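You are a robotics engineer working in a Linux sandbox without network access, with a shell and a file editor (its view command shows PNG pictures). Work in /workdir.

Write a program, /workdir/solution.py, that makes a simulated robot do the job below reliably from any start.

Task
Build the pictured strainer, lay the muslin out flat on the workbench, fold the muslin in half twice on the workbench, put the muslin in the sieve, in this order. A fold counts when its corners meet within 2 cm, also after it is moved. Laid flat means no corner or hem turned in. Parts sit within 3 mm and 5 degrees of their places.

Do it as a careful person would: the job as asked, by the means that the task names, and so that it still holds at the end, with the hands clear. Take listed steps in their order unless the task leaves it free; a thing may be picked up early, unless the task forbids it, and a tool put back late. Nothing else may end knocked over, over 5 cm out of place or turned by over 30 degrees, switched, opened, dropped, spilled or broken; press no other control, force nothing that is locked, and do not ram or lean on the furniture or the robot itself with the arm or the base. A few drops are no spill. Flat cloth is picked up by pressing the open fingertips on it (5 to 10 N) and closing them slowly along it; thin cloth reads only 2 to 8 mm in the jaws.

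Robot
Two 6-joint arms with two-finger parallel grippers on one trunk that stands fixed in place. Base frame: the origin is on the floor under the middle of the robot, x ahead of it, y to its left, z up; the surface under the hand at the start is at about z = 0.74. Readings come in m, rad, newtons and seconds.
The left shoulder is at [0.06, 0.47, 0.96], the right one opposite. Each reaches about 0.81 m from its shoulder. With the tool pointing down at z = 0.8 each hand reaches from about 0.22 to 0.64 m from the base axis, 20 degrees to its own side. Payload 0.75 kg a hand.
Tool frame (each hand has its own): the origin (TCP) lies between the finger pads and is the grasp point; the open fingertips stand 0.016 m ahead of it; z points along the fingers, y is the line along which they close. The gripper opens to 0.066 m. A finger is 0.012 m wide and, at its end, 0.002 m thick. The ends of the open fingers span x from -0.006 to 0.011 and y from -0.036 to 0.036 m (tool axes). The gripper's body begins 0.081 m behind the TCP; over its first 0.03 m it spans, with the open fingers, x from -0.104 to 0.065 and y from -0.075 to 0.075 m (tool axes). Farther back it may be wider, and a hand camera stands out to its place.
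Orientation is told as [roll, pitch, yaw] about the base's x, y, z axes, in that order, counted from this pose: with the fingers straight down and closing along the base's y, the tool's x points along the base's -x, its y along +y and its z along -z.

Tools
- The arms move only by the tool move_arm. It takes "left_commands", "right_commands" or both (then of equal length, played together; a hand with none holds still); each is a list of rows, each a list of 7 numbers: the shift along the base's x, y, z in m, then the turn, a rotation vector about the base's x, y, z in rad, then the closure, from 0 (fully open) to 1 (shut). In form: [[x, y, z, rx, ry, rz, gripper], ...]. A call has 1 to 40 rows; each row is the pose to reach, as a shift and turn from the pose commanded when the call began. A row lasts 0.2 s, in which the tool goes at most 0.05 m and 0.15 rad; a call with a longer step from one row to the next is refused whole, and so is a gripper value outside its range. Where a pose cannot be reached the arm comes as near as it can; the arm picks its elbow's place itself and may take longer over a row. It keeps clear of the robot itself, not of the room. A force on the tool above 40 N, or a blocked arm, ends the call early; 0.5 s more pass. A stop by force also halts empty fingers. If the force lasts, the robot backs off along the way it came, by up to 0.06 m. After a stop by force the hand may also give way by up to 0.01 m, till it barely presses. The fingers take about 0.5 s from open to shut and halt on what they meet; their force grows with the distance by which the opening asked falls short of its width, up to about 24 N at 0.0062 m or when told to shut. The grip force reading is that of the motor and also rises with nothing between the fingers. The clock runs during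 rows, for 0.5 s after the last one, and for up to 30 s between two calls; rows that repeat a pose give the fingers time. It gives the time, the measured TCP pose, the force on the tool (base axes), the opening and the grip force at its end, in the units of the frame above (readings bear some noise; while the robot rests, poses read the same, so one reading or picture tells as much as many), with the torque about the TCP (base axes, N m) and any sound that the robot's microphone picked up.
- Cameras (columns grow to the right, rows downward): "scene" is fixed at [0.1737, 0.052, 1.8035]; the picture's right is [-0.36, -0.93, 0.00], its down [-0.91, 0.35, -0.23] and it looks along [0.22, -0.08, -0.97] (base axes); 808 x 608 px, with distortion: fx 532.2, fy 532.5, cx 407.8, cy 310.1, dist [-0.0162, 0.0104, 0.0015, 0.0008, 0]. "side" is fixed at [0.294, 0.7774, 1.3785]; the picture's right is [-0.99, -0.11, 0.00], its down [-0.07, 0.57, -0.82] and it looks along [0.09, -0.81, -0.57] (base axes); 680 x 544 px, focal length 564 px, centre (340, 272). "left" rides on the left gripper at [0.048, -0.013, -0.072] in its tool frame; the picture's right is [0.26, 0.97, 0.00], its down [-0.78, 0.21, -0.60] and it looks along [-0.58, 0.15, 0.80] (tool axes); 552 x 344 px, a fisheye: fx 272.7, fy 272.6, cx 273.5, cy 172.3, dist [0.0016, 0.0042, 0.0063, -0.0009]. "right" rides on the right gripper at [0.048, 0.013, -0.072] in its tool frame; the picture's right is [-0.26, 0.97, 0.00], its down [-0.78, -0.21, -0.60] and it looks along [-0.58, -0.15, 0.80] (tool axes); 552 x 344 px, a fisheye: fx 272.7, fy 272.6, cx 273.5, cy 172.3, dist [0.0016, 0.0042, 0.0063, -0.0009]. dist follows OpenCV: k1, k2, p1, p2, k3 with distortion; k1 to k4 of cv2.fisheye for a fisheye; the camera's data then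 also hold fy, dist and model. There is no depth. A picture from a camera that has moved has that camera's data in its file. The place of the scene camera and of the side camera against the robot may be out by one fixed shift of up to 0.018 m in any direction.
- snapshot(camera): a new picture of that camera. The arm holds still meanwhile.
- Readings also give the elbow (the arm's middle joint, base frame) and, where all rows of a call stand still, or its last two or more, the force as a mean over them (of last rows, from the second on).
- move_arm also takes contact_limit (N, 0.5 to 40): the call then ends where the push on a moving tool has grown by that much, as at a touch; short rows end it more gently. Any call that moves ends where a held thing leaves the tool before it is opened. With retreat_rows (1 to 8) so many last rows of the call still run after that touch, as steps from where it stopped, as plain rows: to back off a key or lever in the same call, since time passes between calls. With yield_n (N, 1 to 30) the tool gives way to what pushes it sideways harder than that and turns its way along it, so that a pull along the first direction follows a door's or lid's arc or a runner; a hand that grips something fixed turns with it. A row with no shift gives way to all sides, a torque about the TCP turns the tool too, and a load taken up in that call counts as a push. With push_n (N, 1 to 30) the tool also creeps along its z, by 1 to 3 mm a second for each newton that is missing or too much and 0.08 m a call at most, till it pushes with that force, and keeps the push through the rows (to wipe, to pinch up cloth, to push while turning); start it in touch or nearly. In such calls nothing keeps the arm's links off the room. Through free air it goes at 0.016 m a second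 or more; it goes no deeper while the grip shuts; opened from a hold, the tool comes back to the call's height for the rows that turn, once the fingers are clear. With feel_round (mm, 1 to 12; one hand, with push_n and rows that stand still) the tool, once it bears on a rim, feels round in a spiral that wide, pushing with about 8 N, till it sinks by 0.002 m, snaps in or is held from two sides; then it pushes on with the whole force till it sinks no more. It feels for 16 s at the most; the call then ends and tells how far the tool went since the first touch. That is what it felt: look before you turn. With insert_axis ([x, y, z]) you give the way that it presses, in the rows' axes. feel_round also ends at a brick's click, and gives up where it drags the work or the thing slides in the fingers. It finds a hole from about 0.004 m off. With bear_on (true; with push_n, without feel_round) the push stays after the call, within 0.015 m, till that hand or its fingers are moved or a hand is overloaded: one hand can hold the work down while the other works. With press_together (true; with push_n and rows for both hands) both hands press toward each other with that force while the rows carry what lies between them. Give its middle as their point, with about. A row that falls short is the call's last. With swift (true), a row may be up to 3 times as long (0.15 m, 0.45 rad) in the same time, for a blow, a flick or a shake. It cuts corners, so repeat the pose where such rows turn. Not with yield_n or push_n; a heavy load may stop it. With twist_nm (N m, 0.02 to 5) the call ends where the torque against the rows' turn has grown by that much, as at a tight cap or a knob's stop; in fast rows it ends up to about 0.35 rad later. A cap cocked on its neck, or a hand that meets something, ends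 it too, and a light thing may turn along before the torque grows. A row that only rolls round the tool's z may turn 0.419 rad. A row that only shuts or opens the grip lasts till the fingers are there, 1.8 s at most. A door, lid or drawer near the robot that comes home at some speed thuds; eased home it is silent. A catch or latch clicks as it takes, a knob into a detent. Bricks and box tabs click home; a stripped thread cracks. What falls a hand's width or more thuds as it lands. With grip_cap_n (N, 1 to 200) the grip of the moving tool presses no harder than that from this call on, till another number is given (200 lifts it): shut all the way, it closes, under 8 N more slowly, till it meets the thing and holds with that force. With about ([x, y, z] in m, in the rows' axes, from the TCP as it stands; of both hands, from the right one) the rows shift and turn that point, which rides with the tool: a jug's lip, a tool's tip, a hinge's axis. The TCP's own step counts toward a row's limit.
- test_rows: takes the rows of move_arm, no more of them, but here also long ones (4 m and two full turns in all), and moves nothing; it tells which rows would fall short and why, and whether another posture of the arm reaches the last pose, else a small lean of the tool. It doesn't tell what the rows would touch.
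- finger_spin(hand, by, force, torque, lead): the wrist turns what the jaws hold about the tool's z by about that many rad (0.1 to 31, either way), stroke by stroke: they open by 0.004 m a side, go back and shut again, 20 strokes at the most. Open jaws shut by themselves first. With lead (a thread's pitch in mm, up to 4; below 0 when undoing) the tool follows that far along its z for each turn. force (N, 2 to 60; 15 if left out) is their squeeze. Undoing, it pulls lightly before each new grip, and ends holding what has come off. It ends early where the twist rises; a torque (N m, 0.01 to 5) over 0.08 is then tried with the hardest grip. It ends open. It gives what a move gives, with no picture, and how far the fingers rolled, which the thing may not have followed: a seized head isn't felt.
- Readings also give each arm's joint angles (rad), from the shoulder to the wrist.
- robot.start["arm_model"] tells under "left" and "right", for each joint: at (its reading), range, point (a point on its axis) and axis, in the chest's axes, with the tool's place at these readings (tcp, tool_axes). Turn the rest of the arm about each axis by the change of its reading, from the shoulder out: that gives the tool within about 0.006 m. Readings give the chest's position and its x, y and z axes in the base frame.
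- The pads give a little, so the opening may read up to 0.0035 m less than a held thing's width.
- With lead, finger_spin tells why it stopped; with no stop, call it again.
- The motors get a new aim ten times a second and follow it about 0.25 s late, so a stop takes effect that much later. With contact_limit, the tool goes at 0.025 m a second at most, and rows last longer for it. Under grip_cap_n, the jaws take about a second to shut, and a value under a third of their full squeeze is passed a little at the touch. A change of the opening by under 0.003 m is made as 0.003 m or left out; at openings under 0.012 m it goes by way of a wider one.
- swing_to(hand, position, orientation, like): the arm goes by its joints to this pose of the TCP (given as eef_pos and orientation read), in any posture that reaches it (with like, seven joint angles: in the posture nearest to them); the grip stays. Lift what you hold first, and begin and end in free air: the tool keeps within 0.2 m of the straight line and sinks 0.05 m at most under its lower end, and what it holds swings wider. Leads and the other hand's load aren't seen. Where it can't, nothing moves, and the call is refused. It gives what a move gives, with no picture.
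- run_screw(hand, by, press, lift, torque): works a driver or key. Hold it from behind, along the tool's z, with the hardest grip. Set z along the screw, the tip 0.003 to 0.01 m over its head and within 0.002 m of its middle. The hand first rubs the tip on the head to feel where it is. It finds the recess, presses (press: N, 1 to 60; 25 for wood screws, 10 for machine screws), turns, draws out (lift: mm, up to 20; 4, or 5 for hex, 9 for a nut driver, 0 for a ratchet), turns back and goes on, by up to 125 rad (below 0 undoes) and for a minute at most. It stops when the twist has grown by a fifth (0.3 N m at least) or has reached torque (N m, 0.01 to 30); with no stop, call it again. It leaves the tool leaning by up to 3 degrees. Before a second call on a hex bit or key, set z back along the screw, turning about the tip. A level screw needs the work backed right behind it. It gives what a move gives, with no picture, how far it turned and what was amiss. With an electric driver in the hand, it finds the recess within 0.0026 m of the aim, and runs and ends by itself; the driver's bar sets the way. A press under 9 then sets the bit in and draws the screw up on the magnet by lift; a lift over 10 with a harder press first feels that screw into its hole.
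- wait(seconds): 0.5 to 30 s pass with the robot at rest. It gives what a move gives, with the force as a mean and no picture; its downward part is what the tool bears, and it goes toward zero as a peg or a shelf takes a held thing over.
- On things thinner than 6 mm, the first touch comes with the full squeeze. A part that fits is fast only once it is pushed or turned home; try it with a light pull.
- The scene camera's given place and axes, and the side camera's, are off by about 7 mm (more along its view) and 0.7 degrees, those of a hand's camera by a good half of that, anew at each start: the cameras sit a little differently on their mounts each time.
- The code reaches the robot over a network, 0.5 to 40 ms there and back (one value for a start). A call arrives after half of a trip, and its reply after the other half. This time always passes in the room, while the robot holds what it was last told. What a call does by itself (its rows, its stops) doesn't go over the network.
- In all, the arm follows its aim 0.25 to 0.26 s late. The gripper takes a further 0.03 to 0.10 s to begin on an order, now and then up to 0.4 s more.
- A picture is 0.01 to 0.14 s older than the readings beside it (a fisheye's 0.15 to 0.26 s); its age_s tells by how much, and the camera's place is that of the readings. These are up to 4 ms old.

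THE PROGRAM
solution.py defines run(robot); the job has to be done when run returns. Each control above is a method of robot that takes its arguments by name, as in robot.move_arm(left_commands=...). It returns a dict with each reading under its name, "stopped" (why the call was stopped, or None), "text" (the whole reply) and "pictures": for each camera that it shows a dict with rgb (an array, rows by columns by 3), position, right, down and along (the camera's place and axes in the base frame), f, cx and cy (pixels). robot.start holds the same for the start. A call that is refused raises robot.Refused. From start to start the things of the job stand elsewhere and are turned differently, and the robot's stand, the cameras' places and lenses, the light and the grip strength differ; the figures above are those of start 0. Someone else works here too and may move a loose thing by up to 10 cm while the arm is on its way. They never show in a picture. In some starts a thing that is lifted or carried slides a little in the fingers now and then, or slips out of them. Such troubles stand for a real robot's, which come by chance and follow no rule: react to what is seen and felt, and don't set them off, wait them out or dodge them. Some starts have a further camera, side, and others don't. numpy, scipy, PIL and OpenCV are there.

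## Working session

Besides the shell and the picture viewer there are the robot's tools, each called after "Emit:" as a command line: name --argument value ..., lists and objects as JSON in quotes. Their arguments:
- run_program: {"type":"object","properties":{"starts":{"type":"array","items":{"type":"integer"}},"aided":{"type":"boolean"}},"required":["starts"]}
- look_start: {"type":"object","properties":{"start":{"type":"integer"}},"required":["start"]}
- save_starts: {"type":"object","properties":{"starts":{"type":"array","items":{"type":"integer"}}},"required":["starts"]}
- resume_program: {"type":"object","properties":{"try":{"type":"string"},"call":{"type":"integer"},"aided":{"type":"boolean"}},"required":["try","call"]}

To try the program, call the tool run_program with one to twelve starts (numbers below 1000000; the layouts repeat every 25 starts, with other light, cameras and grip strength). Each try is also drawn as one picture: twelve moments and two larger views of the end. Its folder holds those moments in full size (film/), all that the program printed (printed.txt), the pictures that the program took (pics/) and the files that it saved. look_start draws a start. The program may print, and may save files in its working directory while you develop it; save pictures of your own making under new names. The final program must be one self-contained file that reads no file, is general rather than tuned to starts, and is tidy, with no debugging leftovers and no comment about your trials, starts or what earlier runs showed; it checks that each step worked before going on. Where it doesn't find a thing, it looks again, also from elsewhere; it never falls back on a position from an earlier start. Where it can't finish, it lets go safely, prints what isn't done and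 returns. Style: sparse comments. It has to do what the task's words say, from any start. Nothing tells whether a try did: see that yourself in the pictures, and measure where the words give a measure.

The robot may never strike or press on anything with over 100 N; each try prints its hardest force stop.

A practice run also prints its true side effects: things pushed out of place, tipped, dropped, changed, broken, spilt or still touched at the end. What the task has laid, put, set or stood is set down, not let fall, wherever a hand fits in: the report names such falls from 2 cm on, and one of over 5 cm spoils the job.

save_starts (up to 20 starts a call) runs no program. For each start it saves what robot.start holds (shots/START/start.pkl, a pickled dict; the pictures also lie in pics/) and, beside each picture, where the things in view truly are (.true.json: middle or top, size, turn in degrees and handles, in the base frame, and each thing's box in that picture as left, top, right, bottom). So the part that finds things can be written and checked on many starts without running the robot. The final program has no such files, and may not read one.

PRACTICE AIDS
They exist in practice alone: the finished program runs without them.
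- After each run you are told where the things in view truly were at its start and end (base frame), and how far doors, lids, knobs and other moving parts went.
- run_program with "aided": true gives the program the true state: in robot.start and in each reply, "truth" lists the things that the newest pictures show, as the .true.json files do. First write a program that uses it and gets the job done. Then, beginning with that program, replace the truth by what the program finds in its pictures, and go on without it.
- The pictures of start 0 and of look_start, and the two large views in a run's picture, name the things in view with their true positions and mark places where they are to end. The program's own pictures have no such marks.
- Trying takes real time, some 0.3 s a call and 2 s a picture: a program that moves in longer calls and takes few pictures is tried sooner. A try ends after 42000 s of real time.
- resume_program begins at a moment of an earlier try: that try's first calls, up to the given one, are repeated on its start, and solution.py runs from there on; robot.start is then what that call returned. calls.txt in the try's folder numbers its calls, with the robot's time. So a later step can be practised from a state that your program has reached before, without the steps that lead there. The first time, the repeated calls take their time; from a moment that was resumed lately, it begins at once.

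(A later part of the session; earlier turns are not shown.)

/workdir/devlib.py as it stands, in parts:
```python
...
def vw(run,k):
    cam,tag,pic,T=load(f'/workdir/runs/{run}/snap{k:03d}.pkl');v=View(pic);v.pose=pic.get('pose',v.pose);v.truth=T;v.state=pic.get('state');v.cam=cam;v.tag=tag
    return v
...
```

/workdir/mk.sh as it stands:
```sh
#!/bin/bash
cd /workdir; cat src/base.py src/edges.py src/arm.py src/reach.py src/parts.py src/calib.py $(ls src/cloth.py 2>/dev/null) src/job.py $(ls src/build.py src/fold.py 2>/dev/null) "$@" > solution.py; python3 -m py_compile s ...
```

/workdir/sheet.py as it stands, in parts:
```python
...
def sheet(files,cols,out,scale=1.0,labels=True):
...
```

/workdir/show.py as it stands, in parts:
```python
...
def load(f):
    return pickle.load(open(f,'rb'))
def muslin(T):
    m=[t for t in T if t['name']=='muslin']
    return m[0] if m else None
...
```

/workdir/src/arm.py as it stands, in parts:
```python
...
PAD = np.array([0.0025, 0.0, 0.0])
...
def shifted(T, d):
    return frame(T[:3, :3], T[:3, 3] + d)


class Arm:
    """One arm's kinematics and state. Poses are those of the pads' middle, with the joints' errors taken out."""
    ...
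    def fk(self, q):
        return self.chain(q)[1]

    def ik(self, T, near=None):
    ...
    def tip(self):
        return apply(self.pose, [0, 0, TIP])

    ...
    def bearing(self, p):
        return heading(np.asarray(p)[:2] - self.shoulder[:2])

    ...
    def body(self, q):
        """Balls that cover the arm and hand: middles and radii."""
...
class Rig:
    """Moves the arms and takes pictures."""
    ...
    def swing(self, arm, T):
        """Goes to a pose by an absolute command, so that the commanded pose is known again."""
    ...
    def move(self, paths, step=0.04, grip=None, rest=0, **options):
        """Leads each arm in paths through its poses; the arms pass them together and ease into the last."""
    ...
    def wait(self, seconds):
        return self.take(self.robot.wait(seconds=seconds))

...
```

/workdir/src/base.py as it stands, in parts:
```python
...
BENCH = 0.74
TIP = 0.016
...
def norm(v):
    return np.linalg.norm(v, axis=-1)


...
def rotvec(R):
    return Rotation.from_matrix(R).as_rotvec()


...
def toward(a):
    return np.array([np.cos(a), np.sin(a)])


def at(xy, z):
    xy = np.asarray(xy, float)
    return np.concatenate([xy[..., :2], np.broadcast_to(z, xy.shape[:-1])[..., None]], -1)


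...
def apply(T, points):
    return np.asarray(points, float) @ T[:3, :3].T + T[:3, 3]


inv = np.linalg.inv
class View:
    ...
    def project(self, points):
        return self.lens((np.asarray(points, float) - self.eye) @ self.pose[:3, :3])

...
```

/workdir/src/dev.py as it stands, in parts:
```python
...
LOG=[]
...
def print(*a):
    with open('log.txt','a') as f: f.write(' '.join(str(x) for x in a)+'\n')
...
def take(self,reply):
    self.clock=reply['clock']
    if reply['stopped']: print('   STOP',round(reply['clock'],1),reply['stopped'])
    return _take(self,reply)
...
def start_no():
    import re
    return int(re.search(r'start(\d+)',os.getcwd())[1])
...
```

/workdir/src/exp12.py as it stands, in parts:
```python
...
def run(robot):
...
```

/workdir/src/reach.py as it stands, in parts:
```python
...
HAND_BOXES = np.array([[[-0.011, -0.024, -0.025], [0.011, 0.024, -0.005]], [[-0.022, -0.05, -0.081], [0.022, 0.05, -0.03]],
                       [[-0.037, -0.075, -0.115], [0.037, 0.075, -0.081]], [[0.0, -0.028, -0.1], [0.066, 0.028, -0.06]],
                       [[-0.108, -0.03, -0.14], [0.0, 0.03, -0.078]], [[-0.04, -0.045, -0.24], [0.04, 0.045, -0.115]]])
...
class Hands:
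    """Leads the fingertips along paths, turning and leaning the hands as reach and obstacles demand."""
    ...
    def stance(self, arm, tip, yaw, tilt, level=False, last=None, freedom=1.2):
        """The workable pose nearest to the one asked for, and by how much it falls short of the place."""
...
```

View /workdir/v/a.png

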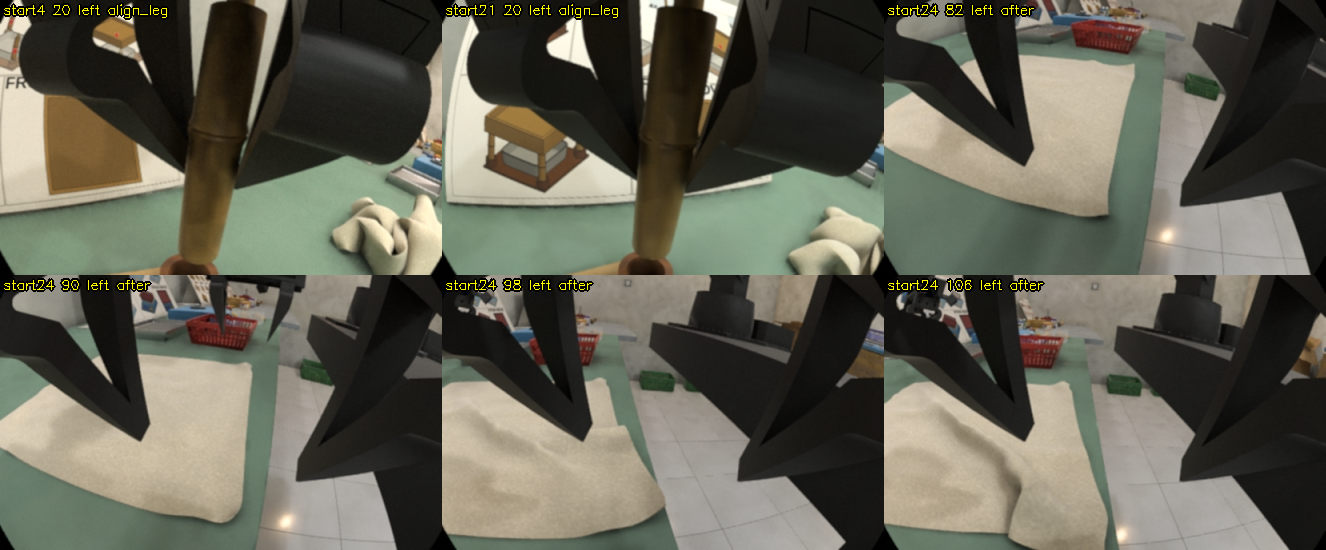

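```bash
cd /workdir && cat > crops.py <<'E'
import sys
from devlib import *
# crops.py cols size half run k k ... : crops round the true corner nearest to the hand (hand views), upright
cols=int(sys.argv[1]);size=int(sys.argv[2]);half=int(sys.argv[3]);ims=[];lab=[]
for a in sys.argv[4:]:
    if '_' in a: run=a;continue
    v=vw(run,int(a));m=muslin(v.truth);tip=apply(v.state[v.cam]['pose'],[0,0,TIP])
    if v.tag.startswith('w'): tip=apply(v.state['left' if v.cam=='right' else 'right']['pose'],[0,0,TIP])
    c=np.array(m['own_corners']) if m else tip[None];p=c[np.argmin(norm(c-tip))]
    u=v.project(p if not v.tag.startswith('w') else at(tip,BENCH+0.008));x,y=int(np.clip(u[0]-half,0,v.w-2*half)),int(np.clip(u[1]-half,0,v.h-2*half))
    im=v.rgb[y:y+2*half,x:x+2*half][::-1,::-1,::-1].astype(np.float32);im=255*(im/np.percentile(im,99.5)).clip(0,1)**0.75
    ims.append(cv2.resize(im.astype(np.uint8),(size,size),interpolation=cv2.INTER_CUBIC));lab.append(f'{run[9:]} {a} {v.tag}')
sheet(ims,cols,'/workdir/v/a.png',1.0,lab)
E
python3 crops.py 6 200 75 022_start4 37 39 41 45 47 49 53 55 57 61 63 65 46 48 50 70 72 74 022_start24 87 89 91 111 113 115
```

```text
(no output)
```

View /workdir/v/a.png

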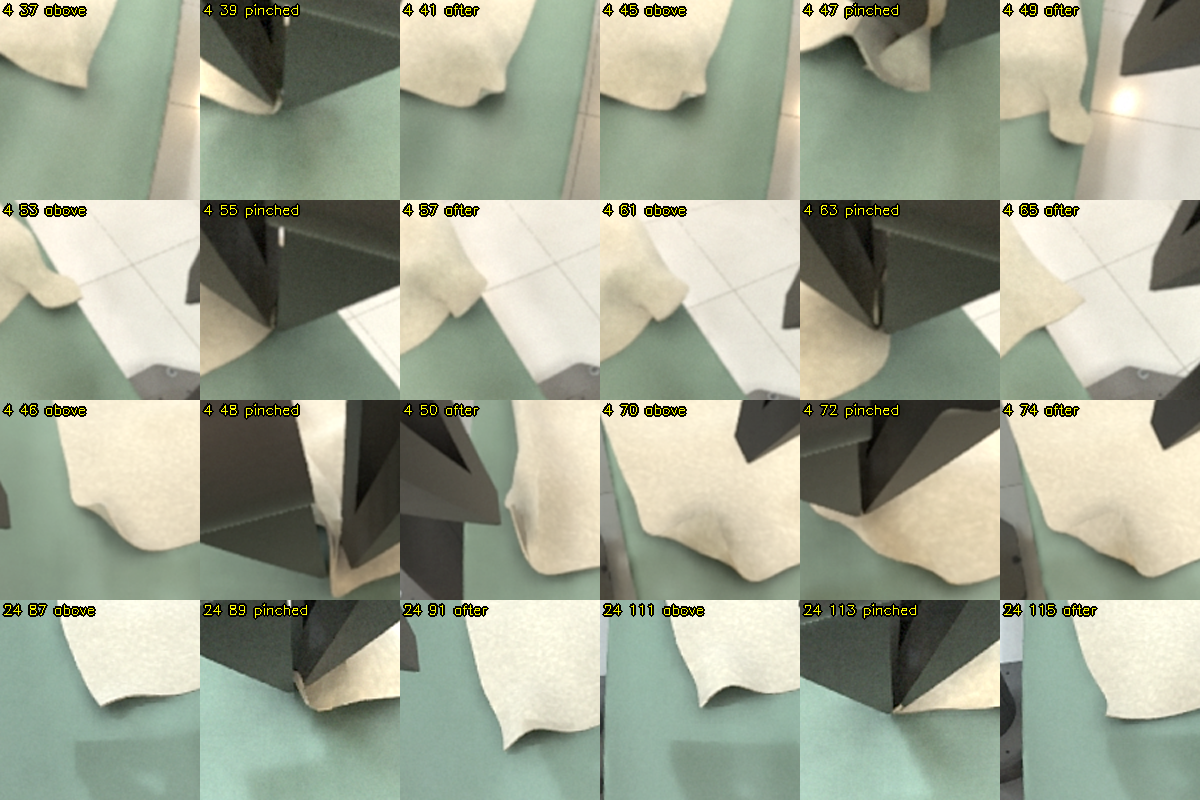

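```bash
cd /workdir
cat > src/exp13.py <<'E'

def run(robot):
    rig=Rig(robot);L,R=rig.arms;rng=np.random.default_rng(start_no())
    hands=Hands(rig,np.zeros((0,3)))
    A={L:hands.stance(L,np.array([.38,.15,1.0]),-1.2,np.array([0,-.4]))[0],R:hands.stance(R,np.array([.38,-.25,1.0]),.6,np.array([0,.3]))[0]}
    rig.move({a:[T] for a,T in A.items()})
    for a,T in A.items(): rig.swing(a,T)
    out=[]
    for i in range(260):
        c=np.array([rng.uniform(.36,.46),rng.uniform(-.12,0),1.0]);d=rng.uniform(.06,.24);a=rng.uniform(-1.7,0)
        P={}
        try:
            for arm,p in ((L,c),(R,c+at(d*toward(a),rng.uniform(-.03,.03)))):
                yaw=arm.bearing(p)+rng.uniform(-1,1)*(1 if arm is L else 2.2)
                P[arm]=hands.stance(arm,p,yaw,rng.uniform(0,.7)*toward(arm.bearing(p)+rng.uniform(-.7,.7)))[0]
        except Failure: continue
        rows={}
        for arm,T in P.items():
            C=shifted(T,-T[:3,:3]@PAD)
            rows[arm.name+'_commands']=[[*map(float,(C-arm.aim)[:3,3]),*map(float,rotvec(C[:3,:3]@arm.aim[:3,:3].T)),1.0]]
        try: t=robot.test_rows(**rows)['text']
        except robot.Refused as e: t='REFUSED '+str(e)
        out.append((L.ik(P[L]),R.ik(P[R]),t))
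    pickle.dump(out,open('probe.pkl','wb'))
    def show(tag,r): print(tag,r['text'][:420].replace('\n',' | '),'\n   L',L.told[:3,3],'R',R.told[:3,3])
    show('base',rig.wait(.5))
    show('together',rig.take(robot.move_arm(left_commands=[[0,-.04*k,0,0,0,0,1] for k in range(1,11)])))
    show('back',rig.take(robot.move_arm(left_commands=[[0,.04*k,0,0,0,0,1] for k in range(1,11)])))
    show('far',rig.take(robot.move_arm(right_commands=[[.04*k,0,0,0,0,0,1] for k in range(1,11)])))
    show('back',rig.take(robot.move_arm(right_commands=[[-.04*k,0,0,0,0,0,1] for k in range(1,6)])))
    print(list(rig.wait(.5)))
E
./mk.sh src/dev.py src/exp13.py
```

```text
(no output)
```

Emit:
run_program --starts '[0]' --aided true

```text
start 0: the program ran to its end; ended at 17 s after 269 calls; force stops 0; side effects: none; picture: runs/023_start0/film.png
truly, at the start (base frame, m): bamboo leg middle [0.314, 0.178, 0.81], turned 91.0 degrees; bamboo leg middle [0.315, 0.118, 0.81], turned 91.0 degrees; bamboo leg middle [0.317, 0.058, 0.81], turned 91.0 degrees; bamboo leg middle [0.318, -0.002, 0.81], turned 91.0 degrees; sieve middle [0.529, 0.282, 0.772], turned -100.0 degrees; muslin middle [0.435, -0.242, 0.758], its own corners [[0.53, -0.269, 0.742], [0.497, -0.192, 0.741], [0.368, -0.155, 0.742], [0.414, -0.341, 0.741]], 26% lying open; workbench top [0.593, -0.23, 0.74], turned 91.0 degrees; sieve top [0.529, 0.282, 0.772], turned 80.0 degrees; parts board middle [0.44, 0.151, 0.75], turned -89.0 degrees; drip stand middle [0.478, 0.032, 0.771], turned -89.0 degrees; basket middle [0.384, -0.605, 0.765], turned -89.0 degrees
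truly, at the end (base frame, m): bamboo leg middle [0.314, 0.178, 0.81], turned 91.0 degrees; bamboo leg middle [0.315, 0.118, 0.81], turned 91.0 degrees; bamboo leg middle [0.317, 0.058, 0.81], turned 91.0 degrees; bamboo leg middle [0.318, -0.002, 0.81], turned 91.0 degrees; sieve middle [0.529, 0.282, 0.772], turned -100.0 degrees; muslin middle [0.435, -0.242, 0.758], its own corners [[0.53, -0.269, 0.742], [0.497, -0.192, 0.741], [0.368, -0.155, 0.742], [0.414, -0.341, 0.741]], 26% lying open; workbench top [0.593, -0.23, 0.74], turned 91.0 degrees; sieve top [0.529, 0.282, 0.772], turned 80.0 degrees; parts board middle [0.44, 0.151, 0.75], turned -89.0 degrees; folded yellow t-shirt middle [0.437, 0.602, 0.769], turned -87.0 degrees; folded yellow t-shirt middle [0.454, 0.608, 0.749], turned -90.0 degrees; drip stand middle [0.478, 0.032, 0.771], turned -89.0 degrees; basket middle [0.384, -0.605, 0.765], turned -89.0 degrees
```

```bash
cd /workdir && cat runs/023_start0/log.txt | cut -c1-460; python3 - <<'E'
import pickle,re,collections
o=pickle.load(open('/workdir/runs/023_start0/probe.pkl','rb'))
c=collections.Counter(re.sub(r'-?\d+\.?\d*','N',t)[:230] for _,_,t in o)
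for k,v in c.most_common(8): print(v,k)
E
```

```text
base clock: 7.8 | left_eef_pos: [0.3793, 0.1541, 1.0122] | left_orientation: [-0.154, -0.359, -1.168] | left_force: [-1.0, 1.2, 3.0] | left_mean force: [-0.42, 1.14, 3.68] | left_wrist_torque: [0.1, 0.27, -0.09] | left_width: 0.0659 | left_gripper_force: 0.1 | left_joint angles: [0.644, 0.154, 0.0, 1.587, 0.337, 1.185, -0.646] | left_elbow: [0.144, 0.407, 1.2471] | right_eef_pos: [0.3808, -0.2529, 1.0121] | right_orientation: [0.251, -0.162, 0 
   L [0.3793 0.1541 1.0122] R [ 0.3808 -0.2529  1.0121]
together clock: 9.8 | left_eef_pos: [0.3801, -0.0628, 1.0031] | left_orientation: [-0.159, -0.349, -1.164] | left_force: [-6.5, 9.0, -1.8] | left_wrist_torque: [-0.19, 0.01, -0.02] | left_width: 0.0 | left_gripper_force: 18.9 | left_joint angles: [0.958, 0.937, 0.0, 0.297, 0.225, 1.595, -0.194] | left_elbow: [0.219, 0.243, 1.089] | left hand out of reach, approached as far as the arm can: row 6 (row 6: the arm is stretched; short by 0.023 m an 
   L [ 0.3801 -0.0628  1.0031] R [ 0.3809 -0.2531  1.0109]
back clock: 12.5 | left_eef_pos: [0.3818, 0.3348, 1.0029] | left_orientation: [-0.173, -0.349, -1.159] | left_force: [9.7, -1.8, -0.1] | left_wrist_torque: [0.07, -0.24, 0.11] | left_width: 0.0 | left_gripper_force: 18.8 | left_joint angles: [0.182, -0.061, 0.0, 1.883, 0.401, 1.292, -1.117] | left_elbow: [0.101, 0.4629, 1.263] | right_eef_pos: [0.3809, -0.253, 1.0108] | right_orientation: [0.252, -0.157, 0.578] | right_force: [-4.4, -1.8, 0.2] 
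   L [0.3818 0.3348 1.0029] R [ 0.3809 -0.253   1.0108]
far clock: 14.6 | left_eef_pos: [0.3806, 0.3362, 1.0032] | left_orientation: [-0.174, -0.349, -1.159] | left_force: [10.6, -3.2, 0.0] | left_wrist_torque: [-0.03, -0.28, 0.16] | left_width: 0.0 | left_gripper_force: 18.8 | left_joint angles: [0.178, -0.063, 0.0, 1.887, 0.401, 1.295, -1.119] | left_elbow: [0.1001, 0.4629, 1.263] | right_eef_pos: [0.5892, -0.2523, 1.0033] | right_orientation: [0.253, -0.14, 0.578] | right_force: [-10.5, -2.7, - 
   L [0.3806 0.3362 1.0032] R [ 0.5892 -0.2523  1.0033]
back clock: 16.4 | left_eef_pos: [0.3806, 0.3362, 1.0033] | left_orientation: [-0.174, -0.349, -1.159] | left_force: [9.5, -2.4, 0.1] | left_wrist_torque: [0.01, -0.29, 0.12] | left_width: 0.0 | left_gripper_force: 18.8 | left_joint angles: [0.178, -0.063, 0.0, 1.887, 0.401, 1.295, -1.119] | left_elbow: [0.1001, 0.4629, 1.263] | right_eef_pos: [0.3934, -0.2521, 0.9998] | right_orientation: [0.257, -0.125, 0.576] | right_force: [11.1, 3.8, 2.1] 
   L [0.3806 0.3362 1.0033] R [ 0.3934 -0.2521  0.9998]
['stopped', 'text', 'clock', 'left_eef_pos', 'left_orientation', 'left_force', 'left_mean force', 'left_wrist_torque', 'left_width', 'left_gripper_force', 'left_joint angles', 'left_elbow', 'right_eef_pos', 'right_orientation', 'right_force', 'right_mean force', 'right_wrist_torque', 'right_width', 'right_gripper_force', 'right_joint angles', 'right_elbow', 'chest position', 'chest axes', 'truth', 'pictures']
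247 every row is in reach
8 left hand would fall short: row N (row N: the arm would meet the other arm; short by N m and N rad; another posture of the arm reaches the last pose)
right hand would fall short: row N (row N: the arm would meet the other arm; sho
3 left hand would fall short: row N (row N: the arm would meet the other arm; short by N m and N rad; another posture of the arm reaches the last pose)
2 right hand would fall short: row N (row N: the arm would meet the other arm; short by N m and N rad; another posture of the arm reaches the last pose)
```

```bash
cd /workdir && cat > t25.py <<'E'
from devlib import *
o=pickle.load(open('/workdir/runs/023_start0/probe.pkl','rb'))
st=pickle.load(open('shots/0/start.pkl','rb'));L=Arm('left',st);R=Arm('right',st)
def surf():
    P=[]
    for lo,hi in HAND_BOXES:
        g=np.stack(np.meshgrid(*[np.linspace(a,b,int((b-a)/.015)+2) for a,b in zip(lo,hi)]),-1).reshape(-1,3);P.append(g)
    return np.vstack(P)
S=surf()
def gap(T,pts,rad):
    local=apply(inv(T),pts)[:,None]
    d=np.maximum(HAND_BOXES[:,0]-local,local-HAND_BOXES[:,1])
    return (norm(np.maximum(d,0))+np.minimum(d.max(-1),0)-np.reshape(rad,(-1,1))).min()
res=[]
for ql,qr,t in o:
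    TL,TR=L.fk(ql),R.fk(qr);bl,rl=L.body(ql);br,rr=R.body(qr)
    g=min(gap(TL,apply(TR,S),0),gap(TL,br[:14],rr[:14]),gap(TR,bl[:14],rl[:14]))
    res.append((g,(norm(bl[:,None]-br)-rl[:,None]-rr).min(),'short' in t))
res=np.array(res)
print('fail box',np.sort(res[res[:,2]>0,0]).round(3));print('ok box',np.sort(res[res[:,2]==0,0])[:25].round(3))
print('fail ball',np.sort(res[res[:,2]>0,1]).round(3));print('ok ball',np.sort(res[res[:,2]==0,1])[:25].round(3))
E
python3 t25.py; grep -o "left hand out of.*" runs/023_start0/log.txt | head -1; ls runs/023_start0
```

```text
fail box [-0.035 -0.034 -0.029 -0.028 -0.027 -0.027 -0.027 -0.027 -0.026 -0.026 -0.025 -0.023 -0.017]
ok box [-0.029 -0.029 -0.029 -0.027 -0.027 -0.026 -0.026 -0.026 -0.025 -0.022 -0.021 -0.02  -0.02  -0.02  -0.02  -0.02  -0.019 -0.019 -0.018 -0.018 -0.018 -0.018 -0.018 -0.018 -0.018]
fail ball [-0.057 -0.056 -0.053 -0.053 -0.052 -0.052 -0.051 -0.046 -0.044 -0.041 -0.036 -0.034 -0.023]
ok ball [-0.072 -0.064 -0.059 -0.054 -0.054 -0.052 -0.048 -0.047 -0.044 -0.043 -0.041 -0.039 -0.038 -0.038 -0.035 -0.035 -0.033 -0.032 -0.031 -0.03  -0.029 -0.029 -0.026 -0.025 -0.025]
left hand out of reach, approached as far as the arm can: row 6 (row 6: the arm is stretched; short by 0.023 m an 
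calls.txt
film
film.png
log.txt
pics
printed.txt
probe.pkl
solution.py
```

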